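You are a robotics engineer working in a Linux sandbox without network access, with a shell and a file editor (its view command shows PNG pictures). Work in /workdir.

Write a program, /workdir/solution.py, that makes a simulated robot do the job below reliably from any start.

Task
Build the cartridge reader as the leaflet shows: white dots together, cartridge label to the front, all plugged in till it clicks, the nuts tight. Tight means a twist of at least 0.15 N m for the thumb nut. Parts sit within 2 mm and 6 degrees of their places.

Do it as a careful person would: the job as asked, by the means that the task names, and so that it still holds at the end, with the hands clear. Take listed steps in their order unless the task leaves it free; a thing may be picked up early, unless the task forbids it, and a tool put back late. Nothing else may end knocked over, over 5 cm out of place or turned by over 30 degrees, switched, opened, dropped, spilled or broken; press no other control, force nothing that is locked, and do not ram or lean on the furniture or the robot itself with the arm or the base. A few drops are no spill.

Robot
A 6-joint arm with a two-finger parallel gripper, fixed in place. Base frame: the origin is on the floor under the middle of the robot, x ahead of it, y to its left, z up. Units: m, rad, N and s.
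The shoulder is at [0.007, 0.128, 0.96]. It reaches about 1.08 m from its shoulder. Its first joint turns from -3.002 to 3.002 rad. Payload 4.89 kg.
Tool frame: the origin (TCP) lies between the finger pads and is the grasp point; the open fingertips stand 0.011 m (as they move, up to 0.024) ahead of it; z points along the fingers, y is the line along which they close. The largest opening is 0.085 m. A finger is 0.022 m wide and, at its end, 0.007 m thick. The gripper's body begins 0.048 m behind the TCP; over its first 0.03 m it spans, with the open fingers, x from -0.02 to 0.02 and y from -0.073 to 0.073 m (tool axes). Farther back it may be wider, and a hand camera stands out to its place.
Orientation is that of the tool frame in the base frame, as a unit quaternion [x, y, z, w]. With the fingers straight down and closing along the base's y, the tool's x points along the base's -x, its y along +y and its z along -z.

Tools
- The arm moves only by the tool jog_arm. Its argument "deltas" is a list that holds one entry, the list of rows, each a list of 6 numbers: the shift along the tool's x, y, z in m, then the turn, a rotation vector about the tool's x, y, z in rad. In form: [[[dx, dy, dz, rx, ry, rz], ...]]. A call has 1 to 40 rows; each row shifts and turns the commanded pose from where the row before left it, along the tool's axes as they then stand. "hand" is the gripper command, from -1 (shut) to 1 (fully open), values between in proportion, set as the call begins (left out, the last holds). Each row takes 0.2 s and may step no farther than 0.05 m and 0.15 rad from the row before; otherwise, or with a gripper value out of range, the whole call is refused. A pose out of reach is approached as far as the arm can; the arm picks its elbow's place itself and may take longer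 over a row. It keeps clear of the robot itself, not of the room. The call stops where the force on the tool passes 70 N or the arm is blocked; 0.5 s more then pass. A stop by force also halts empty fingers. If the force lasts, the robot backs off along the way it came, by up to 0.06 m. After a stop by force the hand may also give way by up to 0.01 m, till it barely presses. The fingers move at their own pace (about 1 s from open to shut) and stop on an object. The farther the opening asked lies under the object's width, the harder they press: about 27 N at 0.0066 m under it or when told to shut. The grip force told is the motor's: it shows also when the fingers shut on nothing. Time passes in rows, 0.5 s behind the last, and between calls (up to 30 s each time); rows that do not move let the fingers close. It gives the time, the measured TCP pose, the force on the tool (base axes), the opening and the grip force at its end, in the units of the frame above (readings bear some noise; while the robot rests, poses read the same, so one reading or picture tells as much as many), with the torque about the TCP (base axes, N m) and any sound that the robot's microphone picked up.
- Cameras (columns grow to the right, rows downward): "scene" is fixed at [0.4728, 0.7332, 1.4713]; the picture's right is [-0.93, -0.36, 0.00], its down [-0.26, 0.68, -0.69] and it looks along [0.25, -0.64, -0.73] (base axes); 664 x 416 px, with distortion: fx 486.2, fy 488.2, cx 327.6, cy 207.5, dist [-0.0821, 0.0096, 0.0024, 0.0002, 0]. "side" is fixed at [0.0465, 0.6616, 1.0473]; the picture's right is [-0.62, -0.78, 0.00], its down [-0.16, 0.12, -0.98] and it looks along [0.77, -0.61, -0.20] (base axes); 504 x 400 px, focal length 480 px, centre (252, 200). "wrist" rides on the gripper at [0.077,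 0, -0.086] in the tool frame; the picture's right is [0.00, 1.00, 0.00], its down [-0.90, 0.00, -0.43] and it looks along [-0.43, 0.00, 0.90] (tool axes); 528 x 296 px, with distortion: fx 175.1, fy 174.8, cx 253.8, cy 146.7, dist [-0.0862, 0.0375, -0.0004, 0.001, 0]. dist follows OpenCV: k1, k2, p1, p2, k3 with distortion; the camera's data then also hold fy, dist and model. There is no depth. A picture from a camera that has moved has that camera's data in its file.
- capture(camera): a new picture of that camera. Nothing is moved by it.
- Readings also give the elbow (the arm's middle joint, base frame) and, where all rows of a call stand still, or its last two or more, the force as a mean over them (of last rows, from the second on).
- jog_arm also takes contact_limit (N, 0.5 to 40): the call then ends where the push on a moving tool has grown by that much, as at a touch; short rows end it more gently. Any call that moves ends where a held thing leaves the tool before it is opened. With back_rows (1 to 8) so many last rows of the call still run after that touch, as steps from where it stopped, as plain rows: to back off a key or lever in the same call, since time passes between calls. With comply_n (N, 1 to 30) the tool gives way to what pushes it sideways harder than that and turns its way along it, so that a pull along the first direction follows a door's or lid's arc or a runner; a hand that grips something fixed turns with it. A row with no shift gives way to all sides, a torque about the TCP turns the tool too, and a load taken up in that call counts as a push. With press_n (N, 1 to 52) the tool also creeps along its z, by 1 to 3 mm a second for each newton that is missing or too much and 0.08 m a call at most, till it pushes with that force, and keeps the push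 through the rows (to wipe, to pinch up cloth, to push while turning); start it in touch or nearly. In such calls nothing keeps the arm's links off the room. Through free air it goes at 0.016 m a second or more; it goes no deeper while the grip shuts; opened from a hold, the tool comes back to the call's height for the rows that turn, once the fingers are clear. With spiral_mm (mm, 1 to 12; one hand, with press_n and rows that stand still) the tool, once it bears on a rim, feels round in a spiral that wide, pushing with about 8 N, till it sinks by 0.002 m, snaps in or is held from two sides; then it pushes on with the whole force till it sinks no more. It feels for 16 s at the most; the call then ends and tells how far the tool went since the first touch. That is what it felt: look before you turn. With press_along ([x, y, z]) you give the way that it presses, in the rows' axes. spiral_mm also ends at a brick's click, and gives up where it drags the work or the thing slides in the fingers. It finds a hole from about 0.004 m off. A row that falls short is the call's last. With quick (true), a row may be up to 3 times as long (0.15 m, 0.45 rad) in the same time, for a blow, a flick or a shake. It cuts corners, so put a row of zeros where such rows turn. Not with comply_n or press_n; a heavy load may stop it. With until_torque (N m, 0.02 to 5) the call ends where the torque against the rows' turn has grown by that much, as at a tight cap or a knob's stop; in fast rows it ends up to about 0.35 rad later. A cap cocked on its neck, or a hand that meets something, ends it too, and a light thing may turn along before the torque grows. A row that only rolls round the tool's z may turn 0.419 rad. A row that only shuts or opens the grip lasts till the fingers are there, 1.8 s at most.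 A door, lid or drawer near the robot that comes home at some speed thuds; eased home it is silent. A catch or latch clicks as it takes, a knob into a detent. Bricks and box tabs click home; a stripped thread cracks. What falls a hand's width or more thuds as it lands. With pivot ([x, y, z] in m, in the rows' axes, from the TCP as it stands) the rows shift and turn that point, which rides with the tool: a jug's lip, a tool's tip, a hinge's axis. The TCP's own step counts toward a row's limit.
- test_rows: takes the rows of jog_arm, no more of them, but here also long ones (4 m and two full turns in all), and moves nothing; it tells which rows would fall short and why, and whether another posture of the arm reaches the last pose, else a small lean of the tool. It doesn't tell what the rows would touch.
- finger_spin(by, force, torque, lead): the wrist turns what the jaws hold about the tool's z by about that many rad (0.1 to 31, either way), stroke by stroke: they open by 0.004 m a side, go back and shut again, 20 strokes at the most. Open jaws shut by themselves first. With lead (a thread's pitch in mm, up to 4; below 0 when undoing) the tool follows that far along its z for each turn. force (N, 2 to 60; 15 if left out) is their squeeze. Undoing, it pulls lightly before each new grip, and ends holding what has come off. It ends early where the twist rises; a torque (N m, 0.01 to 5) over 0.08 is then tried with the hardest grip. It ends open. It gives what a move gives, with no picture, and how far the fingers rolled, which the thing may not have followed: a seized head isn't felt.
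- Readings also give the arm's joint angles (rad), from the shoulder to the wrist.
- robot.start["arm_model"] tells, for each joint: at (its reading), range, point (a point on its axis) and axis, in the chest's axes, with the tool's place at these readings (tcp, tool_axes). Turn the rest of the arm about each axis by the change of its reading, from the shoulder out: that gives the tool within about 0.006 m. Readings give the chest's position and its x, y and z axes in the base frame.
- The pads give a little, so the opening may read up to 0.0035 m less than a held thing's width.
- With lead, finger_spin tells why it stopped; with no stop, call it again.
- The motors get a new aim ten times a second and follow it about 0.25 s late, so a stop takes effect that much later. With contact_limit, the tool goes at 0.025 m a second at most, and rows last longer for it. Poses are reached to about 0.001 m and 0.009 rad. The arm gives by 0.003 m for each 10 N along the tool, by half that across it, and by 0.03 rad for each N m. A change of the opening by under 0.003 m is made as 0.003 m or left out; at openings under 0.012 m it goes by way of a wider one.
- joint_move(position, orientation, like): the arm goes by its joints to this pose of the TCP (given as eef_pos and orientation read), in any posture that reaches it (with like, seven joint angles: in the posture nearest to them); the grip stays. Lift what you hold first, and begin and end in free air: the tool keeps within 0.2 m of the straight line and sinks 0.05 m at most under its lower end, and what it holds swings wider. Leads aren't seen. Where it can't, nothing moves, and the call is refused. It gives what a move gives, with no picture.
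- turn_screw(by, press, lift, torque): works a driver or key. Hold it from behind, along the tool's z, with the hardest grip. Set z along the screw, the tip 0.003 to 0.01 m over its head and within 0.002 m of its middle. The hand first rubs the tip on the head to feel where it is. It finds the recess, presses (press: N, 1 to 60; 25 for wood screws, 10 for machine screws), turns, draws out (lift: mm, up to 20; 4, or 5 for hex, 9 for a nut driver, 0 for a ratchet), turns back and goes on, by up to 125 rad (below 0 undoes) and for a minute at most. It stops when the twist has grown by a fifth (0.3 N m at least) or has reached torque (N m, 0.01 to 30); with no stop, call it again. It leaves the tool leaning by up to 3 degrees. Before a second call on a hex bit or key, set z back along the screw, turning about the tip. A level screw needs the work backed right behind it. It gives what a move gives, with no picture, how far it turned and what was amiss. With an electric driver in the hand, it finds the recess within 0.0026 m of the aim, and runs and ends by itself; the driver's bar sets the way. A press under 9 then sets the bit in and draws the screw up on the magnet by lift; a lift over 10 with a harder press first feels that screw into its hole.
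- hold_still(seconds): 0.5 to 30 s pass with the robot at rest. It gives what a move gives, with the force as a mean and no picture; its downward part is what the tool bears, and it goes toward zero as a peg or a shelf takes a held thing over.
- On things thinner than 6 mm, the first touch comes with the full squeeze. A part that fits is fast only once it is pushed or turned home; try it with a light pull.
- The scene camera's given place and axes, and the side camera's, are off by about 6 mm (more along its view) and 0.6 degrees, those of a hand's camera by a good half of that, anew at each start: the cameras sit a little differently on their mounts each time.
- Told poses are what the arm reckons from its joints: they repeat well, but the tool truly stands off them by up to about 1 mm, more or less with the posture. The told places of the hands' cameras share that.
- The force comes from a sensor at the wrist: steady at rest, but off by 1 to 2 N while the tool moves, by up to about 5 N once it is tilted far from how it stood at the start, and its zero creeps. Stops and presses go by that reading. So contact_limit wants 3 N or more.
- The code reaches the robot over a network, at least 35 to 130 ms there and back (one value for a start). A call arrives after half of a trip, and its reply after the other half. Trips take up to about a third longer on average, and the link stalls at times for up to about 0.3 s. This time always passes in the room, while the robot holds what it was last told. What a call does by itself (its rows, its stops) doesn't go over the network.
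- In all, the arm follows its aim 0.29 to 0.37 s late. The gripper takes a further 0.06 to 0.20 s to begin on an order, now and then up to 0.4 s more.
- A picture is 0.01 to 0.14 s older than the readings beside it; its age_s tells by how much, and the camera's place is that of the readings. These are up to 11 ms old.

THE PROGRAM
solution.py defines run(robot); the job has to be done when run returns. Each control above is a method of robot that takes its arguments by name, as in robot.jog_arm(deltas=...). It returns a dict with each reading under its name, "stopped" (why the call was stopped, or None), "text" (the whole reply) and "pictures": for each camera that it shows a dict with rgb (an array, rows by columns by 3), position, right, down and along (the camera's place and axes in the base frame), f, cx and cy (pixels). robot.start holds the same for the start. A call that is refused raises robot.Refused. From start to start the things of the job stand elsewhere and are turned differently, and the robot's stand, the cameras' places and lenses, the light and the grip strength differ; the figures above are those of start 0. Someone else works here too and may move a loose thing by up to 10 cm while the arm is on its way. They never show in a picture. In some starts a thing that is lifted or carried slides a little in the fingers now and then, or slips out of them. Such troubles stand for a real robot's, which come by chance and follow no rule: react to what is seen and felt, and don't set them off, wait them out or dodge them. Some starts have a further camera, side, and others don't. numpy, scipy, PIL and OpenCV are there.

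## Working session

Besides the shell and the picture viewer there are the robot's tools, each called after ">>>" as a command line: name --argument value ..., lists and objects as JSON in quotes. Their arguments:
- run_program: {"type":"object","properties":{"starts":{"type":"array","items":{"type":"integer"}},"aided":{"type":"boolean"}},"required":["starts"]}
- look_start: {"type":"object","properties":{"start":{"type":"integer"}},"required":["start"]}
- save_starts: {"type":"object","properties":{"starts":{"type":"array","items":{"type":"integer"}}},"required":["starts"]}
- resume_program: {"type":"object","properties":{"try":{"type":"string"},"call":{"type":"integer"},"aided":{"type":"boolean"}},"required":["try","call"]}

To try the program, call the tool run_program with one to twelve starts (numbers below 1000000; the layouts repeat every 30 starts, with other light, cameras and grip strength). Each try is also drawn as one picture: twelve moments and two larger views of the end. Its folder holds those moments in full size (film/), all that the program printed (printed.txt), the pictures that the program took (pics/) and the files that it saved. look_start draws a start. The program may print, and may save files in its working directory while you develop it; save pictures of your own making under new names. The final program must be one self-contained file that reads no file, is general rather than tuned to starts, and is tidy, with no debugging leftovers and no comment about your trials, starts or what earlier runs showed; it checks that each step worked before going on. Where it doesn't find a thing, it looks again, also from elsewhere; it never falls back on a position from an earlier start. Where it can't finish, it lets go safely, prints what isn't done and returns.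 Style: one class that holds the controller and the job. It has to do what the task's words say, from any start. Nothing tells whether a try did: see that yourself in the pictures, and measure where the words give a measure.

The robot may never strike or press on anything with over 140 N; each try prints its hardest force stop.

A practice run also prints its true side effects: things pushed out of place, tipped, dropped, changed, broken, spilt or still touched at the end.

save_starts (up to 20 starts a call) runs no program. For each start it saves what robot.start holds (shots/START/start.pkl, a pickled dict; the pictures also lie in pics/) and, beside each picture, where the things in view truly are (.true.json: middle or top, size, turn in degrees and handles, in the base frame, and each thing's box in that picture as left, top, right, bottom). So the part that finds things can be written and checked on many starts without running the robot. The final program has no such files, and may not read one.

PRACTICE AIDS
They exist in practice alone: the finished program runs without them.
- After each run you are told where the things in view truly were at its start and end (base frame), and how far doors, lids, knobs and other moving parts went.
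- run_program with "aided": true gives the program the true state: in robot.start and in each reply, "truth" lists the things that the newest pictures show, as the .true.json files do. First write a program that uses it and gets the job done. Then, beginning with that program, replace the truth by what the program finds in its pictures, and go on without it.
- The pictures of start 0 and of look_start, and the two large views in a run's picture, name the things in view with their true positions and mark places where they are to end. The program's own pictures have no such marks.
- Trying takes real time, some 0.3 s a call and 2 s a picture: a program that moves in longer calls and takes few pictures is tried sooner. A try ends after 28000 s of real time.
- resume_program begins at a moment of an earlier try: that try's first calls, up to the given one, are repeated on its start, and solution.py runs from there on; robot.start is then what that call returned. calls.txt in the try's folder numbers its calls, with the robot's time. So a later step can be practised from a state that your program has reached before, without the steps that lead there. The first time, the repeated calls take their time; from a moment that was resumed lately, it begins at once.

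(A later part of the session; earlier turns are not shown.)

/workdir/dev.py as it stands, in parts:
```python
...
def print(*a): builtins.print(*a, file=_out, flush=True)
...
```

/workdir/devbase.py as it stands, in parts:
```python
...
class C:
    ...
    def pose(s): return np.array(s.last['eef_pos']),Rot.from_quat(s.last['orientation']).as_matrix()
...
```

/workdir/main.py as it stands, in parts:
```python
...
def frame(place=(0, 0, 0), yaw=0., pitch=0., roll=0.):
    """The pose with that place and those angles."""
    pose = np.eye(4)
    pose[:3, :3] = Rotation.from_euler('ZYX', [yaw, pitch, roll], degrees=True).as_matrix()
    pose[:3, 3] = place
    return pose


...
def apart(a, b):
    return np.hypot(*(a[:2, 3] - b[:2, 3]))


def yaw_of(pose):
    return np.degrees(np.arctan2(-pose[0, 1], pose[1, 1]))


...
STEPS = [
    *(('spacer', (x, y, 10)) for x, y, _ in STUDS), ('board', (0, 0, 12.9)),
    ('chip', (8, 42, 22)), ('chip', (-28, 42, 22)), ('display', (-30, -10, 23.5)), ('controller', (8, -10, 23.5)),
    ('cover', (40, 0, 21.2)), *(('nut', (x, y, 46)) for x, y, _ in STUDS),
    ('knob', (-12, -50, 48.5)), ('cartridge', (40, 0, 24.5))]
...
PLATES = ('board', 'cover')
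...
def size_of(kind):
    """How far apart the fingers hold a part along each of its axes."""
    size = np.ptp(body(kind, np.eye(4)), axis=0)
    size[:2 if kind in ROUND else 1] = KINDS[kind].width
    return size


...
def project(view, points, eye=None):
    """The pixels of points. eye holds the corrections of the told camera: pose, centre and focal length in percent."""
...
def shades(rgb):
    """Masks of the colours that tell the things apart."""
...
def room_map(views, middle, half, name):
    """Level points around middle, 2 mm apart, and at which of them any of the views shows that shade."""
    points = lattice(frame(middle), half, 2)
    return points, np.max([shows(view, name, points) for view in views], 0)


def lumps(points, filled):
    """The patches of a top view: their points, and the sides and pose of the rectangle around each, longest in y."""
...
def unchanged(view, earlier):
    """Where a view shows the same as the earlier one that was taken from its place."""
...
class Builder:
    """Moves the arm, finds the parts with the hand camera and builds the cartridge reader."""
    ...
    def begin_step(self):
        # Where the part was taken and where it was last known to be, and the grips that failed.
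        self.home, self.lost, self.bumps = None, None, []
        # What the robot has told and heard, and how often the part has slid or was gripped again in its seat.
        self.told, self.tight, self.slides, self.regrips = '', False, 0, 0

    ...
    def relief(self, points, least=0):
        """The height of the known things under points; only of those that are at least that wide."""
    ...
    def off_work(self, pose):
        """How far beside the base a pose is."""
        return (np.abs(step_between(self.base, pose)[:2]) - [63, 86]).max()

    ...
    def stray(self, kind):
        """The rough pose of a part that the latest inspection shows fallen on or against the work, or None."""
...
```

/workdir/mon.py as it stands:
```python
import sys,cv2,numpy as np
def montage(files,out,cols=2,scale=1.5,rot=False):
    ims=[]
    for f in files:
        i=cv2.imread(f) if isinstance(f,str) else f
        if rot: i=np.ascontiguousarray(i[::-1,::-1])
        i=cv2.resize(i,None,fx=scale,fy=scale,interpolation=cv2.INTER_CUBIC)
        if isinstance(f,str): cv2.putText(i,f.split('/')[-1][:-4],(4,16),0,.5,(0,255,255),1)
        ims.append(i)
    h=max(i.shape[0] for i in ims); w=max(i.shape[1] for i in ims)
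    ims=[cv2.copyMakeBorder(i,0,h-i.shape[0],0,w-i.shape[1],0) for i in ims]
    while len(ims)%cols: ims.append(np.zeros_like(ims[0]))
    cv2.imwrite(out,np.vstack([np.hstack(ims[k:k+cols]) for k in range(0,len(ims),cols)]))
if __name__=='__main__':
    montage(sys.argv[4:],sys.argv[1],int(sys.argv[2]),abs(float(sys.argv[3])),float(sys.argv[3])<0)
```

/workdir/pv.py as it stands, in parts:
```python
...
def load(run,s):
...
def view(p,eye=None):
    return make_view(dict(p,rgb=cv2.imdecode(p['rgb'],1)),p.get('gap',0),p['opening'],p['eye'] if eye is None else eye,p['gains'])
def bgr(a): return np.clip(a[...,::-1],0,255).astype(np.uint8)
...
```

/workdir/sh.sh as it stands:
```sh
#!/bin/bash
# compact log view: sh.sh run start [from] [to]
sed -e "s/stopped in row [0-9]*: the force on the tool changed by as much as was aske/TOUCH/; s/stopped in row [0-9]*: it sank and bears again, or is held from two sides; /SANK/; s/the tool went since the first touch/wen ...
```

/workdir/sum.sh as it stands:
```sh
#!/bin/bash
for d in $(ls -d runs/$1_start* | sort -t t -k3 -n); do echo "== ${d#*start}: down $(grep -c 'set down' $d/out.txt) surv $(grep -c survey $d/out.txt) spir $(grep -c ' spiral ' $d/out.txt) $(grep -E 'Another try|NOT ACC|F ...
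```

```bash
cd /workdir; ./sum.sh 039; grep -h -E "RECHECK|NUTS" runs/039_start10[3-6]/out.txt | cut -c1-330
```

```text
== 103: down 9 surv 2 spir 0 chip: injected drop.|NA inf|display: injected drop.|NA inf|display: the grip missed it.|NA inf|FINISHED|
== 104: down 5 surv 2 spir 0 nut: injected drop.|NA inf|knob: injected drop.|NA inf|FINISHED|
== 105: down 5 surv 2 spir 0 spacer: it slipped out of the fingers.|NA inf|display: injected drop.|NA inf|controller: it slipped out of the fingers.|NA inf|controller: the grip missed it.|NA inf|nut: the grip missed it.|NA inf|knob: injected drop.|NA inf|FINISHED|
== 106: down 3 surv 1 spir 1 controller: injected drop.|NA inf|cover: injected drop.|NA inf|FINISHED|
== 107: down 12 surv 3 spir 0 nut: injected drop.|NA inf|knob: injected drop.|NA inf|FINISHED|
== 108: down 6 surv 1 spir 1 spacer: the grip missed it.|NA inf|display: injected drop.|NA inf|cartridge: injected drop.|NA inf|cartridge: it slipped out of the fingers.|NA inf|FINISHED|
== 109: down 4 surv 1 spir 0 spacer: the grip missed it.|NA inf|display: injected drop.|NA inf|nut: injected drop.|NA inf|FINISHED|
== 110: down 3 surv 25 spir 1 spacer: injected drop.|NA inf|spacer: the grip missed it.|NA inf|spacer: it slipped out of the fingers.|NA inf|spacer: the fingers met something.|NA inf|spacer: the fingers met something.|NA inf|spacer: the fingers met something.|NA inf|spacer: the fingers met something.|NA inf|spacer: the fingers met something.|NA inf|spacer: the fingers met something.|NA inf|spacer: the fingers met something.|NA inf|spacer: the fingers met something.|NA inf|spacer: the fingers met something.|NA inf|spacer: the fingers met something.|NA inf|spacer: the fingers met something.|NA inf|spacer: the fingers met something.|NA inf|spacer: the fingers met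 something.|NA inf|spacer: the fingers met something.|NA inf|spacer: the fingers met something.|NA inf|spacer: the fingers met something.|NA inf|spacer: the fingers met something.|NA inf|spacer: the fingers met something.|NA inf|spacer: the fingers met something.|NA inf|spacer: the fingers met something.|NA inf|spacer: the fingers met something.|NA inf|spacer: the fingers met something.|NA inf|Not finished: the spacer couldn't be put in its place.|
== 111: down 6 surv 1 spir 0 controller: injected drop.|NA inf|nut: injected drop.|NA inf|FINISHED|
== 112: down 1 surv 1 spir 0 controller: injected drop.|NA inf|controller: the grip missed it.|NA inf|cover: injected drop.|NA inf|nut: the grip missed it.|NA inf|FINISHED|
== 113: down 3 surv 4 spir 0 board: injected drop.|NA inf|controller: injected drop.|NA inf|Not finished: the controller wasn't found.|
== 114: down 4 surv 1 spir 1 spacer: injected drop.|NA inf|chip: it slipped out of the fingers.|NA inf|controller: it sits askew in the fingers.|NA inf|cartridge: injected drop.|NA inf|FINISHED|
NUTS [([0.838, -0.039, 0.796], -120.0), ([0.734, 0.111, 0.796], 126.0), ([0.838, 0.111, 0.796], -171.0), ([0.734, -0.039, 0.796], -133.0)]
RECHECK 10 ['fingers rolled: 0.14', 'strokes: 2', 'stopped: the twist at the wrist rose to the torque asked for']
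RECHECK 11 ['fingers rolled: 0.017', 'strokes: 2', 'stopped: the twist at the wrist rose to the torque asked for']
RECHECK 12 ['fingers rolled: 0.0', 'strokes: 2', 'stopped: the twist at the wrist rose to the torque asked for']
RECHECK 13 ['fingers rolled: 0.017', 'strokes: 2', 'stopped: the twist at the wrist rose to the torque asked for']
NUTS [([0.838, -0.039, 0.796], -128.0), ([0.734, 0.111, 0.796], 126.0), ([0.838, 0.111, 0.796], -174.0), ([0.734, -0.039, 0.796], -135.0)]
NUTS [([0.787, 0.111, 0.796], -126.0), ([0.683, -0.039, 0.796], 42.0), ([0.683, 0.111, 0.796], -123.0), ([0.787, -0.039, 0.796], 162.0)]
RECHECK 10 ['fingers rolled: 0.157', 'strokes: 2', 'stopped: the twist at the wrist rose to the torque asked for']
RECHECK 11 ['fingers rolled: 0.017', 'strokes: 2', 'stopped: the twist at the wrist rose to the torque asked for']
RECHECK 12 ['fingers rolled: 0.0', 'strokes: 2', 'stopped: the twist at the wrist rose to the torque asked for']
RECHECK 13 ['fingers rolled: 0.157', 'strokes: 2', 'stopped: the twist at the wrist rose to the torque asked for']
NUTS [([0.787, 0.111, 0.796], -128.0), ([0.683, -0.039, 0.796], 40.0), ([0.683, 0.111, 0.796], -124.0), ([0.787, -0.039, 0.796], 162.0)]
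NUTS [([0.737, 0.011, 0.796], -124.0), ([0.633, 0.161, 0.796], -99.0), ([0.633, 0.011, 0.796], -122.0), ([0.737, 0.161, 0.796], -39.0)]
RECHECK 10 ['fingers rolled: 0.227', 'strokes: 2', 'stopped: the twist at the wrist rose to the torque asked for']
RECHECK 11 ['fingers rolled: 0.0', 'strokes: 2', 'stopped: the twist at the wrist rose to the torque asked for']
RECHECK 12 ['fingers rolled: 0.0', 'strokes: 2', 'stopped: the twist at the wrist rose to the torque asked for']
RECHECK 13 ['fingers rolled: 0.017', 'strokes: 2', 'stopped: the twist at the wrist rose to the torque asked for']
NUTS [([0.737, 0.011, 0.796], -126.0), ([0.633, 0.161, 0.796], -105.0), ([0.633, 0.011, 0.796], -128.0), ([0.737, 0.161, 0.796], -36.0)]
NUTS [([0.788, 0.011, 0.796], -115.0), ([0.788, 0.161, 0.796], -100.0), ([0.684, 0.161, 0.796], -71.0), ([0.684, 0.011, 0.796], 174.0)]
RECHECK 10 ['fingers rolled: 0.0', 'strokes: 2', 'stopped: the twist at the wrist rose to the torque asked for']
RECHECK 11 ['fingers rolled: 0.017', 'strokes: 2', 'stopped: the twist at the wrist rose to the torque asked for']
RECHECK 12 ['fingers rolled: 0.017', 'strokes: 2', 'stopped: the twist at the wrist rose to the torque asked for']
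RECHECK 13 ['fingers rolled: 0.279', 'strokes: 2', 'stopped: the twist at the wrist rose to the torque asked for']
NUTS [([0.788, 0.011, 0.796], -130.0), ([0.788, 0.161, 0.796], -110.0), ([0.684, 0.161, 0.796], -72.0), ([0.684, 0.011, 0.796], 172.0)]
```

```bash
cd /workdir; ./sh.sh 039 110 | sed -n '/step 4/,$p' | head -70; echo ......; ./sh.sh 039 113 | sed -n '/step 9/,$p' | head -40; cat pv.py
```

```text
== step 4 after call 323 time 474 cpu 30
484 p107 survey
517 p117 survey
595 p150 free spacer [618.2 341.9 748.9] yaw -0.1 tilt 5.7 | err [-0.8 -1.1 -1.1] yaw 0 true tilt 90
595 p150 found spacer [618.5 341.8 749.8] yaw -173.7 tilt 90.1 | err [-0.5 -1.2 -0.2] yaw 0 true tilt 90
 606 #425 {lim: 6} [619.7 342.1 775.7] [-0.2, 0.7, 1.3] [-0.08, -0.03, -0.01] w22.8 ['stopped in row 15: the force on the tool changed by as much as was ask']
608 p151 survey
Another try at the spacer: the fingers met something.
638 p160 track base [ 0.11 0.04 -0.01] 0.4
638 p160 score spacer 0 1.0
 NOT ACCEPTED inf [(array([-50., 76., 15.]), 131.0, 0), (array([-63., 159., 6.]), 47.0, 90), (array([53., 75., 15.]), -106.0, 0), (array([ 51., -75., 15.]), -45.0, 0)]
646 p164 free spacer [618.9 341.2 749.1] yaw 176.0 tilt 16.7 | err [-0.1 -1.8 -0.9] yaw 0 true tilt 90
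646 p164 found spacer [618.7 341.7 750. ] yaw 69.6 tilt 89.7 | err [-0.3 -1.3 -0. ] yaw 0 true tilt 90
 655 #459 {lim: 6} [615.4 344.2 774.1] [-0.1, 0.2, 1.0] [-0.07, -0.05, 0.0] w43.2 ['stopped in row 15: the force on the tool changed by as much as was ask']
656 p165 survey
Another try at the spacer: the fingers met something.
690 p174 track base [-0.06 -0.16 -0.02] 0.3
690 p174 score spacer 0.16 0.97
 NOT ACCEPTED inf [(array([-50., 76., 15.]), 131.0, 0), (array([-63., 159., 6.]), 47.0, 90), (array([53., 76., 15.]), -106.0, 0), (array([ 51., -74., 15.]), -45.0, 0)]
698 p178 free spacer [618.9 341.5 748.5] yaw 177.1 tilt 11.8 | err [-0.1 -1.5 -1.5] yaw 0 true tilt 90
698 p178 found spacer [618.5 342. 749.9] yaw -133.9 tilt 93.7 | err [-0.5 -1. -0.1] yaw 0 true tilt 90
 707 #493 {lim: 6} [621.8 340.3 775.2] [-0.4, 0.5, 1.2] [-0.09, -0.05, -0.02] w32.4 ['stopped in row 15: the force on the tool changed by as much as was ask']
708 p179 survey
Another try at the spacer: the fingers met something.
737 p188 track base [0.1 0.08 0.02] 0.4
737 p188 score spacer 0 1.0
 NOT ACCEPTED inf [(array([-51., 76., 15.]), 131.0, 0), (array([-63., 159., 6.]), 47.0, 90), (array([52., 76., 15.]), -106.0, 0), (array([ 51., -74., 15.]), -45.0, 0)]
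746 p192 free spacer [618.8 341.8 749.3] yaw 177.1 tilt 12.8 | err [-0.2 -1.2 -0.7] yaw 0 true tilt 90
746 p192 found spacer [618.3 342.1 750.3] yaw -132.8 tilt 93.6 | err [-0.7 -0.9 0.3] yaw 0 true tilt 90
 754 #527 {lim: 6} [612.5 347.5 776. ] [0.3, 0.7, 1.6] [-0.12, -0.01, 0.0] w22.3 ['stopped in row 15: the force on the tool changed by as much as was ask']
756 p193 survey
772 p198 edge cartridge [633.4 -76.5 773.3] yaw -0.0 tilt 0.0 | err [-1.6 -0.5 0.3] yaw 0 true tilt 0 0.87
Another try at the spacer: the fingers met something.
786 p202 track base [-0.04 0.09 -0. ] 0.3
786 p202 score spacer 0 1.0
 NOT ACCEPTED inf [(array([-50., 76., 15.]), 131.0, 0), (array([-63., 159., 6.]), 47.0, 90), (array([53., 75., 15.]), -106.0, 0), (array([ 51., -75., 15.]), -45.0, 0)]
795 p206 free spacer [618.9 341.6 748.8] yaw 177.7 tilt 12.0 | err [-0.1 -1.4 -1.2] yaw 0 true tilt 90
795 p206 found spacer [618.7 341.8 749.9] yaw 52.8 tilt 89.3 | err [-0.3 -1.2 -0.1] yaw 0 true tilt 90
 804 #561 {lim: 6} [625.4 337.1 773.6] [-0.1, 0.5, 1.6] [-0.03, -0.06, 0.0] w42.4 ['stopped in row 15: the force on the tool changed by as much as was ask']
805 p207 survey
Another try at the spacer: the fingers met something.
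836 p216 track base [ 0.07 -0.1 0. ] 0.4
836 p216 score spacer 0.16 0.98
 NOT ACCEPTED inf [(array([-51., 76., 15.]), 131.0, 0), (array([-63., 159., 6.]), 47.0, 90), (array([52., 76., 15.]), -106.0, 0), (array([ 51., -74., 15.]), -45.0, 0)]
845 p220 free spacer [618.8 341.5 749.1] yaw 175.8 tilt 16.6 | err [-0.2 -1.5 -0.9] yaw 0 true tilt 90
845 p220 found spacer [618.6 342. 750. ] yaw -136.6 tilt 91.1 | err [-0.4 -1. 0. ] yaw 0 true tilt 90
 856 #595 {lim: 6} [619. 342.7 775.4] [-0.1, 0.9, 1.4] [-0.06, -0.01, -0.01] w29.5 ['stopped in row 15: the force on the tool changed by as much as was ask']
857 p221 survey
876 p226 edge cartridge [633.4 -76.5 773.3] yaw -0.0 tilt 0.0 | err [-1.6 -0.5 0.3] yaw 0 true tilt 0 0.76
Another try at the spacer: the fingers met something.
890 p230 track base [-0.06 0. -0.01] 0.4
890 p230 score spacer 0.27 1.0
 NOT ACCEPTED inf [(array([-51., 76., 15.]), 131.0, 0), (array([-63., 159., 6.]), 47.0, 90), (array([52., 76., 15.]), -106.0, 0), (array([ 51., -74., 15.]), -45.0, 0)]
898 p234 free spacer [618.8 341.5 749. ] yaw -0.1 tilt 8.9 | err [-0.2 -1.5 -1. ] yaw 0 true tilt 90
898 p234 found spacer [618.8 341.8 750.1] yaw 52.8 tilt 89.4 | err [-0.2 -1.2 0.1] yaw 0 true tilt 90
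 909 #629 {lim: 6} [616. 338.5 776. ] [0.3, 1.2, 1.4] [-0.08, 0.02, 0.01] w19.6 ['stopped in row 15: the force on the tool changed by as much as was ask']
911 p235 survey
Another try at the spacer: the fingers met something.
940 p244 track base [ 0.05 -0.04 0.02] 0.5
940 p244 score spacer 0.17 1.0
 NOT ACCEPTED inf [(array([-51., 76., 15.]), 131.0, 0), (array([-63., 159., 6.]), 47.0, 90), (array([52., 76., 15.]), -106.0, 0), (array([ 51., -74., 15.]), -45.0, 0)]
949 p248 free spacer [618.8 341.9 748.7] yaw -0.1 tilt 6.6 | err [-0.2 -1.1 -1.3] yaw 0 true tilt 90
949 p248 found spacer [618.7 341.9 749.9] yaw 52.7 tilt 88.9 | err [-0.3 -1.1 -0.1] yaw 0 true tilt 90
 960 #663 {lim: 6} [621.6 344.8 774.4] [-0.3, 0.7, 1.8] [-0.05, -0.03, -0.02] w40.4 ['stopped in row 15: the force on the tool changed by as much as was ask']
961 p249 survey
Another try at the spacer: the fingers met something.
992 p258 track base [-0.08 -0.01 -0.01] 0.4
992 p258 score spacer 0 1.0
 NOT ACCEPTED inf [(array([-50., 76., 15.]), 131.0, 0), (array([-63., 159., 6.]), 47.0, 90), (array([53., 76., 15.]), -106.0, 0), (array([ 51., -74., 15.]), -45.0, 0)]
1002 p262 free spacer [618.8 341.7 748.8] yaw -0.0 tilt 3.3 | err [-0.2 -1.3 -1.2] yaw 0 true tilt 90
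......
== step 9 after call 427 time 610 cpu 39
619 p128 found controller [684.8 361.2 749.8] yaw -0.1 tilt 0.0 | err [-0.2 0.2 -1.2] yaw -0 true tilt 0
632 p128 gripped controller [684.8 361.2 749.8] yaw -0.1 tilt 0.0 | err [-0.2 0.2 -1.2] yaw -0 true tilt 0 18.4 18.4 [ 0. 0. 0. -0. 0. -0.]
632 p129 first controller [-0.1 0.5] True
639 p130 INJECTED controller 0.9
Another try at the controller: injected drop.
650 p133 track base board [-0. 0.12 -0.26 0.04 0.26 0.03]
 NOT ACCEPTED inf [(array([-9., 10., 31.]), -82.0, 83)]
658 p138 survey
687 p148 survey
704 p153 lump controller [ 684.9 -125. 746.9] yaw 180.0 tilt 0.0 | err [ -41.1 -271. -28.1] yaw 172 true tilt 83 10 52 0.08 -1.3
726 p162 survey
Not finished: the controller wasn't found.
import pickle,sys,cv2,numpy as np
from mon import montage
from main import *
def load(run,s):
    L=[]
    with open(f'runs/{run}_start{s}/log.pkl','rb') as f:
        while True:
            try: L.append(pickle.load(f))
            except EOFError: break
    if int(run)<=21:
        d=np.mean([np.array(p['position'])*1000-carry(p['tool'],[76.8,0,-86]) for p in L],0)
        for p in L: p['position']=np.array(p['position'])-d/1000
        for p in L:
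            if p['base'] is not None: p['base']=shifted(p['base'],-d)
    return L
def view(p,eye=None):
    return make_view(dict(p,rgb=cv2.imdecode(p['rgb'],1)),p.get('gap',0),p['opening'],p['eye'] if eye is None else eye,p['gains'])
def bgr(a): return np.clip(a[...,::-1],0,255).astype(np.uint8)
def crop(p,at=None,r=60,k=3):
    v=view(p); c=project(v,carry(v.tool,[0,0,24]) if at is None else at)
    return cv2.resize(cv2.getRectSubPix(bgr(v.rgb),(2*r,2*r),tuple(map(float,c))),None,fx=k,fy=k,interpolation=cv2.INTER_CUBIC)[::-1,::-1].copy()
def label(im,t): cv2.putText(im,str(t),(4,16),0,.55,(0,255,255),2); return im
if __name__=='__main__':
    L=load(sys.argv[1],sys.argv[2]); r=int(sys.argv[3]); idx=[int(a) for a in sys.argv[4:]]
    ims=[label(crop(L[i],r=r,k=360/2/r) if r else bgr(view(L[i]).rgb)[::-1,::-1].copy(),i) for i in idx]
    montage(ims,'v/a.png',4 if r else 3,1)
```

```bash
cd /workdir && export OPENBLAS_NUM_THREADS=1; python pv.py 039 110 70 147 148 149 150 161 162 163 164 && cp v/a.png v/b.png; python pv.py 039 113 70 130 131 132 133 134 135 136 137; ./sh.sh 039 110 | sed -n '1,/step 4/p' | tail -42 | cut -c1-200
```

```text
319 p77 set down spacer [585.5 284.5 749.3] yaw -74.4 tilt 0.0 | err [-46.5 36.5 -9.7] yaw 0 true tilt 0
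335 p81 free spacer [586.2 284. 749.1] yaw 179.6 tilt 1.7 | err [ 0.2 -1. 0.1] yaw 0 true tilt 0
335 p81 found spacer [586.2 284.2 749.1] yaw 179.6 tilt 0.0 | err [ 0.2 -0.8 0.1] yaw 0 true tilt 0
347 p81 gripped spacer [586.2 284.2 749.1] yaw -74.3 tilt 0.0 | err [ 0.2 -0.8 0.1] yaw 0 true tilt 0 12.4 12.5 [ 0. 0. 0. -0. 0. 0.]
347 p82 first spacer [0. 0.8] True
354 p83 slide spacer [-0. 0.7 -0. 0. -0. 0. ]
 356 #248 {lim: 4} [631.6 259.9 824.9] [0.1, 1.4, -0.6] [-0.02, -0.04, 0.0] w12.4 ['TOUCH']
356 p83 touch spacer 44.8
 359 #249 {P: 8} [632. 259.6 806.6] [0.8, 3.2, 0.9] [-0.04, -0.13, 0.01] w12.4 []
359 p83 plain spacer [ -0.7 0.1 -26.5 0.1 -0.2 -0.3]
 361 #250 {lim: 4} [631.6 259.7 786.9] [0.5, 1.1, -0.6] [-0.06, -0.03, -0.01] w12.4 ['TOUCH']
361 p83 touch spacer 6.8
 363 #251 {P: 11} [631.7 259.9 779.5] [-3.1, -0.2, 11.6] [-0.04, 0.02, 0.01] w12.4 []
363 p83 plain spacer [ 0.2 0.4 0.6 -0. 0.1 -0. ]
380 p87 track base [ 0.04 -0.14 -0.02] 0.4
380 p87 score spacer 0.76 0.06
380 p87 track base [ 0. -0.15 0.05] 0.5
380 p87 sits spacer [631.6 259. 758.6] yaw 0.7 tilt 0.0 | err [-1.4 -1. -0.4] yaw 0 true tilt 0 [ 0.1 -0. -0.7 -0.1]
380 p87 done spacer [631.5 259. 759.3] yaw 0.8 tilt 0.0 | err [-1.5 -1. 0.3] yaw 0 true tilt 0
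== step 3 after call 264 time 380 cpu 26
389 p91 free spacer [518.7 336. 747.2] yaw 179.4 tilt 20.0 | err [-0.3 -1. 0.2] yaw 0 true tilt 21
389 p91 found spacer [518.7 336. 747.2] yaw 179.4 tilt 20.0 | err [-0.3 -1. 0.2] yaw 0 true tilt 21
402 p91 gripped spacer [518.7 336. 747.2] yaw -94.7 tilt 20.0 | err [-0.3 -1. 0.2] yaw 0 true tilt 21 12.4 12.5 [-8. 0. -0. -0. 20. -0.]
402 p92 first spacer [-0. -0.4] False
411 p92 set down spacer [558.8 358.5 749.8] yaw -66.8 tilt 5.0 | err [39.8 21.5 2.8] yaw 0 true tilt 21
428 p96 free spacer [558.4 358.3 748.9] yaw 0.0 tilt 1.3 | err [-0.6 -1.7 -0.1] yaw 0 true tilt 0
428 p96 found spacer [558.5 358.3 748.9] yaw 0.0 tilt 0.0 | err [-0.5 -1.7 -0.1] yaw 0 true tilt 0
440 p96 gripped spacer [558.5 358.3 748.9] yaw -74.3 tilt 0.0 | err [-0.5 -1.7 -0.1] yaw 0 true tilt 0 12.0 12.5 [ 0. 0. -0. -0. 0. 0.]
440 p97 first spacer [0. 1.9] True
448 p98 slide spacer [-0. 2. 0. 0. -0. 0.]
 450 #309 {lim: 4} [738.5 110.6 825. ] [0.2, 0.2, 0.3] [-0.04, 0.0, 0.0] w12.0 ['TOUCH']
450 p98 touch spacer 44.5
 453 #310 {P: 8} [738.7 110.6 824.9] [-1.2, 0.2, 6.8] [-0.03, 0.08, 0.0] w12.0 []
453 p98 plain spacer [ -0.2 -0.4 -44.4 0. -0.1 0.1]
 459 #311 {P: 8, sp: 4} [736.7 110.8 778.2] [0.1, 0.5, 1.2] [-0.09, -0.02, 0.01] w12.0 ['went: [-0.0018, 0.0001, -0.0465]', 'SANK']
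459 p98 spiral spacer [ 1.6 0.6 2.3 0.6 -0.7 0.1]
474 p102 track base [-0.03 -0. 0.05] 0.4
474 p102 score spacer 0.84 0.03
474 p102 track base [-0.02 -0. -0.01] 0.3
474 p102 sits spacer [737.7 110.6 759.4] yaw 0.8 tilt 0.0 | err [ 0.7 -0.4 0.4] yaw 0 true tilt 0 [0.2 0.1 0.1 0. ]
474 p102 done spacer [737.5 110.5 759.3] yaw 0.8 tilt 0.0 | err [ 0.5 -0.5 0.3] yaw 0 true tilt 0
== step 4 after call 323 time 474 cpu 30
```

View /workdir/v/b.png

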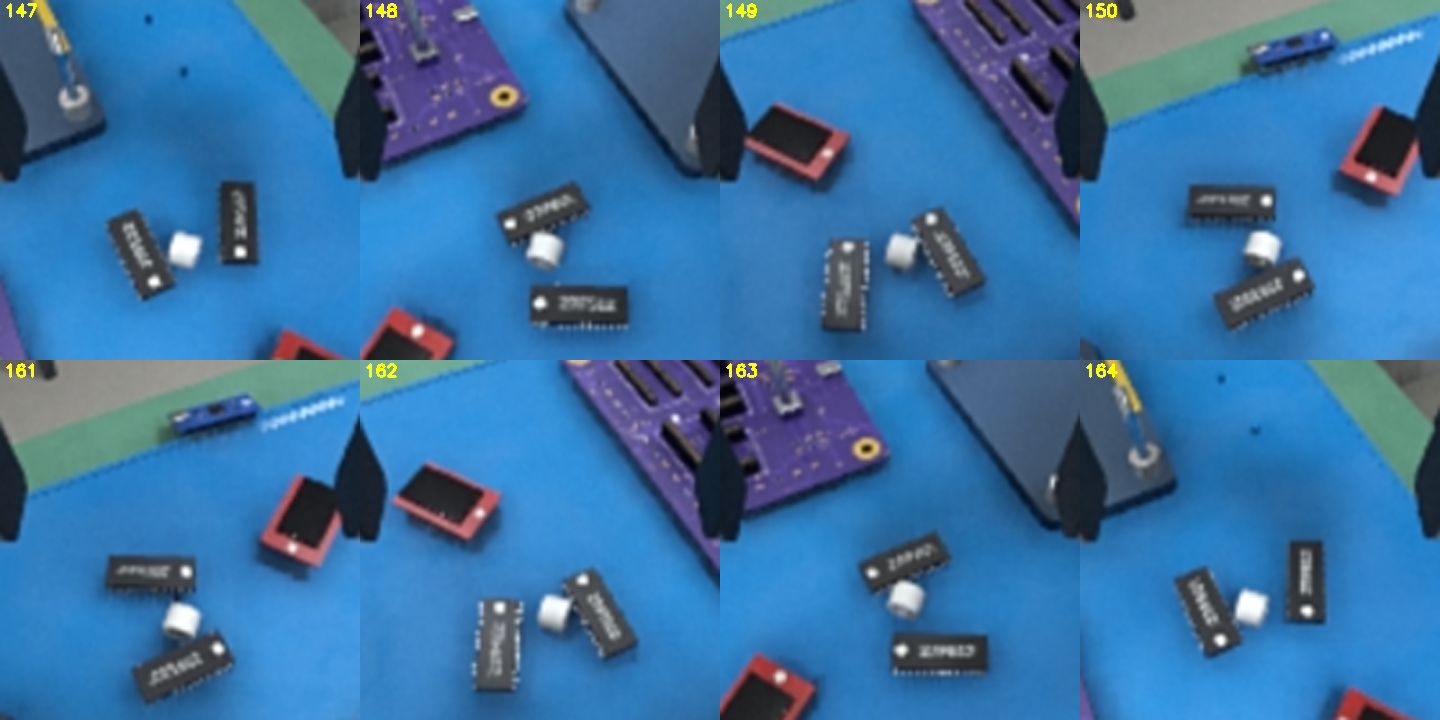

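View /workdir/v/a.png

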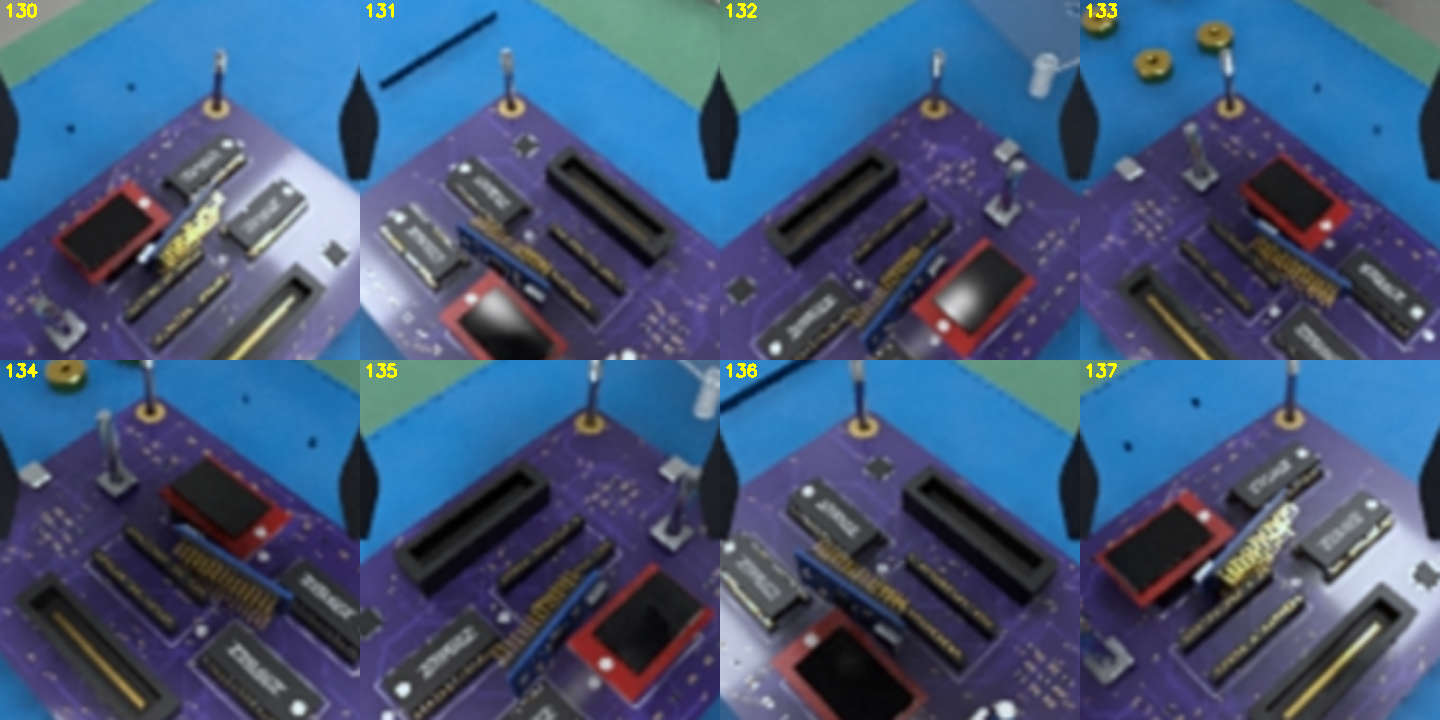

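```bash
cd /workdir && export OPENBLAS_NUM_THREADS=1; cat t40.py | head -50; cat t39.py | head -30
```

```text
from t23 import *
import re
def inspects(L):
    """start indices of the inspect view quadruples"""
    out=[];i=0
    ok=lambda p: p['base'] is not None and apart(p['tool'],p['base'])<3 and abs(p['tool'][2,3]-p['base'][2,3]-112)<2
    while i<len(L)-3:
        if all(ok(p) for p in L[i:i+4]): out.append(i); i+=4
        else: i+=1
    return out
def change(view, olds):
    old=min(olds,key=lambda o:np.abs(o.told-view.told).sum())
    a,b=(cv2.GaussianBlur(v.rgb,(0,0),.7) for v in (view,old))
    k=np.ones((3,3),np.uint8)
    d=np.maximum(a-cv2.dilate(b,k),cv2.erode(b,k)-a).max(2)
    return d,np.abs(a-b).max(2),old
CASES=[(57,88,'chip'),(58,114,'controller'),(55,132,'display'),(59,75,'chip'),(56,141,'controller')]
if __name__=='__main__':
  ims=[]
  for s,i0,name in CASES[:4]:
    L=load('033',s)[:i0+12]; I=inspects(L); i=[k for k in I if k>=i0-1][0]; j=[k for k in I if k<i][-1]
    olds=[view(p) for p in L[j:j+4]]
    print(s,i,j)
    for p in L[i:i+2]:
        v=view(p); d,e,old=change(v,olds); c=project(v,p['base'][:3,3]+UP*20)
        print(np.abs(step_between(v.told,old.told)).max().round(2), np.median(v.rgb)/np.median(old.rgb))
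        cut=lambda im: cv2.resize(cv2.getRectSubPix(im,(240,200),tuple(map(float,c))),None,fx=1.6,fy=1.6)[::-1,::-1].copy()
        ims+=[cut(bgr(v.rgb)),cut(np.uint8(np.clip(np.dstack([d,d,e])*5,0,255)))]
  montage(ims,'v/a.png',4,1)
from t23 import *
def near_views(L,i0,name,pick,n=4):
    """views after i0 in which the true thing is closest to the camera"""
    out=[]
    for i in range(i0,len(L)):
        T=[t for t in L[i]['truth'] or [] if name in t['name'] and pick(t)]
        if T:
            c=np.array(T[0]['centre'])*1000
            v=view(L[i]); px=project(v,c)
            if 20<px[0]<508 and 20<px[1]<276 and v.free[int(px[1]),int(px[0])]: out.append((np.linalg.norm(v.told[:3,3]-c),i,c,T[0]))
    out.sort(key=lambda a:a[0]); return out[:n]
if __name__=='__main__':
  ims=[]
  for s,i0,name in ((45,107,'display'),(56,141,'controller'),(47,99,'chip'),(59,75,'chip')):
    L=load('033',s)[:i0+60]
    for d,i,c,t in near_views(L,i0,name,lambda t:t['tilt']>45):
        ims.append(label(crop(L[i],c,r=36,k=5),f'{s} {i} d{d:.0f}'))
    print(s,t)
  montage(ims,'v/a.png',4,1)
```

```bash
cd /workdir && export OPENBLAS_NUM_THREADS=1; grep -n "def builder" -A14 t*.py | head -24; cat > off.py <<'E'
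from pv import *
np.set_printoptions(suppress=True,linewidth=200)
def loadn(run,s,n):
    L=[]
    with open(f'runs/{run}_start{s}/log.pkl','rb') as f:
        while len(L)<n:
            try: L.append(pickle.load(f))
            except EOFError: break
    return L
def inspects(L):
    out=[];i=0
    ok=lambda p: p['base'] is not None and apart(p['tool'],p['base'])<3 and abs(p['tool'][2,3]-p['base'][2,3]-112)<2
    while i<len(L)-3:
        if all(ok(p) for p in L[i:i+4]): out.append(i); i+=4
        else: i+=1
    return out
def builder(L,i):
    p=L[i]; b=Builder.__new__(Builder)
    b.base,b.mat,b.done,b.standing,b.eye,b.gains=p['base'],p.get('mat',p['base']),p['done'],{},p['eye'],p['gains']
    b.views=[view(q) for q in L[i-3:i+1]]; b.headroom=0; b.begin_step(); return b
def setup(run,s,i0,n=12):
    L=loadn(run,s,i0+n); I=inspects(L); i=[k for k in I if k>=i0-1][0]
    j=[k for k in I if k<i and len(L[k]['done'])<len(L[i]['done'])][-1]
    b=builder(L,i+3); b.record=[view(p) for p in L[j:j+4]]
    for v in b.views: v.shades['same']=unchanged(v,b.record)
    return L,b,i
def truth(L,idx,kind,near):
    T=[t for i in idx for t in L[i]['truth'] if kind in t['name']]
    t=min(T,key=lambda t:np.linalg.norm(np.array(t['centre'])*1000-near)); return np.array(t['centre'])*1000,t
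E
cat > t60.py <<'E'
from off import *
L,b,i=setup('039',113,130); kind='controller'
c,t=truth(L,range(i,i+4),kind,b.base[:3,3]); print(c,t['yaw'],t['tilt'],size_of(kind))
top=b.relief(b.base[:3,3],100)
for h in top+np.arange(6,27,2):
    points,same=room_map(b.views,[*b.base[:2,3],h],130,'same')
    print('   ',round(h-top),[((l.pose[:2,3]-c[:2]).round().tolist(),round(l.width),round(l.length),len(l.points),round(yaw_of(l.pose)),round(b.off_work(l.pose))) for l in lumps(points,same==0) if b.off_work(l.pose)<30])
print(b.stray(kind))
ims=[]
for v in b.views:
    px=project(v,c); cut=lambda im: cv2.resize(cv2.getRectSubPix(im,(120,120),tuple(map(float,px))),None,fx=3,fy=3)[::-1,::-1].copy()
    ims+=[cut(bgr(v.rgb)),cut(np.dstack([v.shades['same']*255]*3))]
montage(ims,'v/a.png',4,1)
E
python t60.py
```

```text
t23.py:4:def builder(L,i,n=4):
t23.py-5-    b=Builder.__new__(Builder); b.base=L[i]['base']; b.mat=L[i]['mat']; b.done=L[i]['done']; b.standing={}; b.eye=L[i]['eye'].copy(); b.headroom=0; b.bumps=[]
t23.py-6-    b.views=[view(p) for p in L[i-n+1:i+1]]; return b
t23.py-7-def show(x): return [(p[:3,3].round(0),round(yaw_of(p))) for p in x]
t23.py-8-if __name__=='__main__':
t23.py-9-  for s,idx in ((3,(100,104,108)),(8,(83,87,91))):
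t23.py-10-    L=load('023',s)
t23.py-11-    for i in idx:
t23.py-12-        b=builder(L,i); at=L[i]['tool'][:3,3]
t23.py-13-        print(s,i,at,'strays',show(b.strays('chip')),'sight',show(b.sightings(b.views,'chip',at,(120,120))),[round(sc,2) for sc,p in search(b.views,'chip',np.r_[b.base[:2,3],b.base[2,3]+21.5],(75,95),False)])
t23.py-14-  L=load('023',7); b=builder(L,30); ov=[view(p,L[30]['eye']) for p in L[2:8]]
t23.py-15-  print([(round(sc,2),p[:3,3].round(),yaw_of(p),[round(tube_contrast(ov,p@frame(yaw=t))) for t in(0,180)]) for sc,p in search(ov,'cover',b.base[:3,3],(220,460))])
t23.py-16-  L=load('023',6)
t23.py-17-  for i0 in (2,166,172,189):
t23.py-18-    b=builder(L,170); ov=[view(p,L[30]['eye']) for p in L[i0:i0+6]]
[726. 146. 775.] -82.0 83 [18.4  45.05 12.4 ]
    6 [([-0.0, 7.0], 16, 28, 85, 180, -54), ([-3.0, -16.0], 6, 10, 15, 180, -51)]
    8 [([-1.0, 8.0], 14, 30, 76, 14, -53), ([-3.0, -17.0], 6, 8, 12, 180, -51)]
    10 [([0.0, 8.0], 11, 29, 62, 17, -54), ([-3.0, -17.0], 6, 8, 12, 180, -51)]
    12 [([-0.0, 8.0], 11, 28, 56, 17, -54), ([-3.0, -17.0], 6, 8, 12, 180, -51)]
    14 [([0.0, 8.0], 9, 27, 48, 11, -54)]
    16 [([-0.0, 12.0], 8, 14, 24, 180, -54)]
    18 [([-0.0, 11.0], 8, 8, 14, 90, -54)]
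    20 []
    22 []
    24 []
    26 []
None
```

View /workdir/v/a.png

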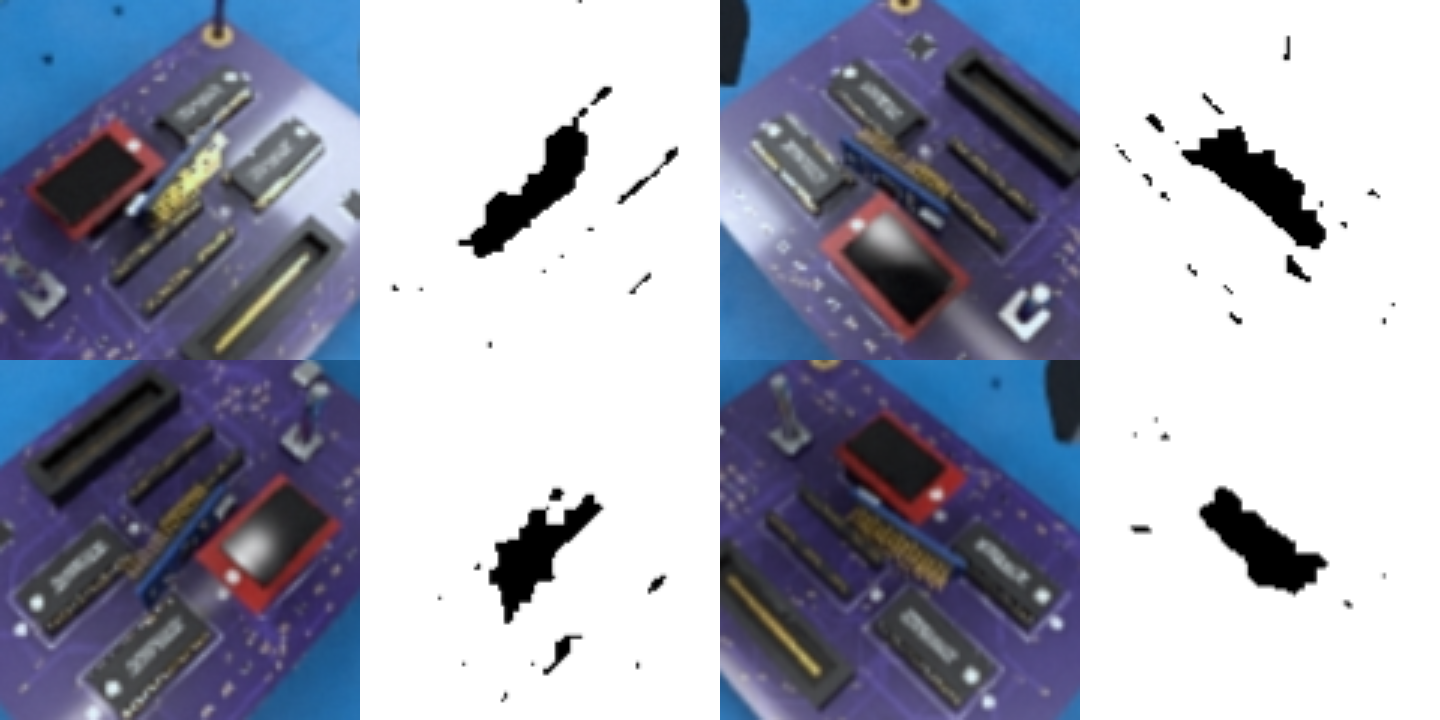

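```bash
cd /workdir && export OPENBLAS_NUM_THREADS=1; cat > t61.py <<'E'
from off import *
import glob,re
out=[]
for d in sorted(glob.glob('runs/03[5-9]_start*')):
    run,s=re.match(r'runs/(\d+)_start(\d+)',d).groups()
    try: L=load(run,s)
    except Exception as e: print(d,e); continue
    I=inspects(L); seen={}
    for a,i in enumerate(I):
        n=len(L[i]['done'])
        if n>=16 or L[i]['mat'] is None: continue
        later=[k for k in I if k>i]
        prev=[k for k in I if k<i and len(L[k]['done'])<n]
        if not prev or (later and len(L[later[0]]['done'])>n): continue
        kind=STEPS[n][0]
        if kind in PLATES or kind=='cartridge': continue
        seen[n]=seen.get(n,0)+1
        if seen[n]>2: continue
        b=builder(L,i+3); b.record=[view(p) for p in L[prev[-1]:prev[-1]+4]]
        for v in b.views: v.shades['same']=unchanged(v,b.record)
        seats=[b.base@frame(p) for k,p in b.done if k==kind]
        T=[t for p in L[i:i+4] for t in p['truth'] if kind in t['name']]
        T=[t for t in T if all(apart(frame(np.array(t['centre'])*1000),q)>4 for q in seats)]
        T.sort(key=lambda t:b.off_work(frame(np.array(t['centre'])*1000)))
        c=np.array(T[0]['centre'])*1000 if T else np.zeros(3); off=b.off_work(frame(c))
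        top=b.relief(b.base[:3,3],100)
        ls=[l for h in range(6,27,2) for l in lumps(*(lambda m:(m[0],m[1]==0))(room_map(b.views,[*b.base[:2,3],top+h],130,'same'))) if b.off_work(l.pose)<0]
        big=max(ls,key=lambda l:len(l.points),default=None)
        p=b.stray(kind)
        print(run,s,i,kind,'off %.0f'%off,'tilt',T and T[0]['tilt'],'z %.0f'%(c[2]-top),'| stray',None if p is None else round(apart(p,frame(c))),'| big',big and (len(big.points),round(big.width),round(big.length),round(apart(big.pose,frame(c)))),flush=True)
E
timeout 570 python t61.py > a.txt 2>&1; awk '{ if ($6<25) print }' a.txt | head -80; echo; awk '{ if ($6>=25 && $0 !~ /big None/) print }' a.txt | head -40; wc -l a.txt; tail -1 a.txt
```

```text
035 60 92 chip off -43 tilt 0 z 6 | stray 6 | big (54, 10, 28, 6)
035 61 93 chip off -37 tilt 3 z 5 | stray 2 | big (75, 14, 32, 2)
035 61 127 display off -50 tilt 180 z 15 | stray 1 | big (268, 29, 46, 1)
035 61 839 controller off -54 tilt 104 z 10 | stray 2 | big (129, 16, 43, 2)
035 62 83 chip off 21 tilt 90 z -3 | stray 2 | big None
035 62 97 chip off -44 tilt 0 z 5 | stray 0 | big (65, 10, 34, 0)
035 63 88 chip off -23 tilt 180 z 5 | stray 1 | big (143, 18, 36, 1)
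035 63 834 controller off -55 tilt 0 z 9 | stray 1 | big (201, 20, 48, 1)
035 64 83 chip off 5 tilt 68 z -4 | stray 3 | big (63, 18, 18, 7)
035 64 97 chip off -45 tilt 0 z 5 | stray 2 | big (72, 10, 38, 2)
035 65 88 chip off 9 tilt 91 z -12 | stray 2 | big None
035 65 96 chip off 9 tilt 91 z -12 | stray 2 | big None
035 65 168 chip off 9 tilt 91 z -12 | stray 1 | big None
035 65 176 chip off 9 tilt 91 z -12 | stray 1 | big None
035 65 254 display off -32 tilt 21 z 11 | stray 2 | big (299, 36, 48, 2)
035 65 278 controller off -32 tilt 170 z 8 | stray 2 | big (205, 24, 45, 2)
035 66 96 chip off 24 tilt 0 z -18 | stray None | big None
035 66 189 controller off 8 tilt 139 z -4 | stray 11 | big (108, 20, 26, 13)
035 68 756 controller off -53 tilt 73 z 15 | stray 5 | big (155, 29, 32, 5)
035 69 96 chip off 13 tilt 0 z -16 | stray 2 | big None
035 69 111 chip off -44 tilt 0 z 8 | stray 1 | big (63, 10, 32, 1)
035 69 145 display off 14 tilt 0 z -14 | stray 3 | big (20, 8, 12, 22)
035 69 169 controller off -52 tilt 37 z 14 | stray 3 | big (177, 19, 48, 3)
035 69 183 controller off 22 tilt 0 z -13 | stray 16 | big None
035 71 88 chip off -38 tilt 0 z 9 | stray 6 | big (76, 15, 32, 6)
035 71 102 chip off -38 tilt 0 z 9 | stray 7 | big (61, 13, 26, 7)
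035 71 226 chip off -39 tilt 0 z 9 | stray None | big None
035 71 896 controller off -47 tilt 0 z 11 | stray 3 | big (225, 29, 52, 3)
035 71 911 controller off -54 tilt 0 z 9 | stray 2 | big (199, 18, 48, 2)
036 67 118 display off -33 tilt 173 z 14 | stray 1 | big (265, 29, 45, 1)
036 72 98 display off -30 tilt 17 z 11 | stray 3 | big (271, 34, 46, 3)
036 78 156 nut off -33 tilt 0 z 7 | stray 1 | big (99, 20, 24, 1)
036 80 154 nut off -42 tilt 28 z 8 | stray 1 | big (95, 22, 22, 1)
037 83 227 knob off -36 tilt 0 z 10 | stray None | big (94, 20, 22, 1)
037 84 78 chip off -43 tilt 157 z 8 | stray 1 | big (142, 20, 37, 1)
037 84 86 chip off -45 tilt 180 z 5 | stray 0 | big (121, 17, 36, 0)
037 84 172 chip off -44 tilt 180 z 5 | stray None | big None
037 84 218 chip off -44 tilt 180 z 5 | stray None | big None
037 85 99 chip off -35 tilt 0 z 7 | stray 5 | big (64, 10, 32, 5)
037 85 104 chip off -35 tilt 0 z 7 | stray 3 | big (53, 10, 29, 3)
037 87 118 controller off 8 tilt 58 z -2 | stray 5 | big (67, 16, 20, 9)
037 88 83 chip off 18 tilt 0 z -18 | stray 0 | big None
037 89 113 controller off -13 tilt 175 z 5 | stray 2 | big (202, 24, 42, 2)
037 89 127 controller off -13 tilt 175 z 5 | stray 1 | big (207, 26, 40, 1)
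037 90 125 controller off 24 tilt 0 z -14 | stray 14 | big None
037 91 170 nut off 23 tilt 0 z -39 | stray None | big None
037 92 83 chip off -33 tilt 4 z 5 | stray 3 | big (100, 18, 34, 3)
037 93 99 chip off -36 tilt 0 z 7 | stray 3 | big (62, 12, 28, 3)
037 93 187 knob off -36 tilt 0 z 11 | stray None | big (97, 22, 22, 0)
037 94 191 knob off -35 tilt 0 z 12 | stray None | big (96, 22, 22, 1)
038 94 260 knob off -36 tilt 0 z 12 | stray None | big (95, 22, 22, 1)
039 103 127 display off 11 tilt 146 z -10 | stray 2 | big None
039 105 49 spacer off -15 tilt 0 z 6 | stray 2 | big (42, 12, 16, 2)
039 105 140 controller off -45 tilt 0 z 7 | stray 1 | big (210, 22, 46, 1)
039 105 148 controller off -44 tilt 0 z 7 | stray 1 | big (179, 20, 46, 1)
039 107 142 nut off -24 tilt 90 z 11 | stray 0 | big (64, 12, 24, 0)
039 109 115 display off 11 tilt 32 z -9 | stray 6 | big (33, 12, 14, 14)
039 109 163 nut off -5 tilt 30 z 10 | stray 1 | big (107, 22, 22, 1)
039 110 69 spacer off -11 tilt 0 z 5 | stray 4 | big (49, 14, 16, 4)
039 111 113 controller off 24 tilt 175 z -17 | stray None | big None
039 111 150 nut off -49 tilt 0 z 8 | stray 1 | big (105, 23, 23, 1)
039 112 108 controller off 23 tilt 0 z -14 | stray None | big None
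039 112 120 controller off 23 tilt 0 z -14 | stray 15 | big None
039 113 130 controller off -54 tilt 83 z 10 | stray None | big (85, 16, 28, 7)
039 114 106 chip off 19 tilt 180 z -17 | stray 1 | big None

155 a.txt
039 114 212 knob off 257 tilt 0 z -42 | stray None | big None
```

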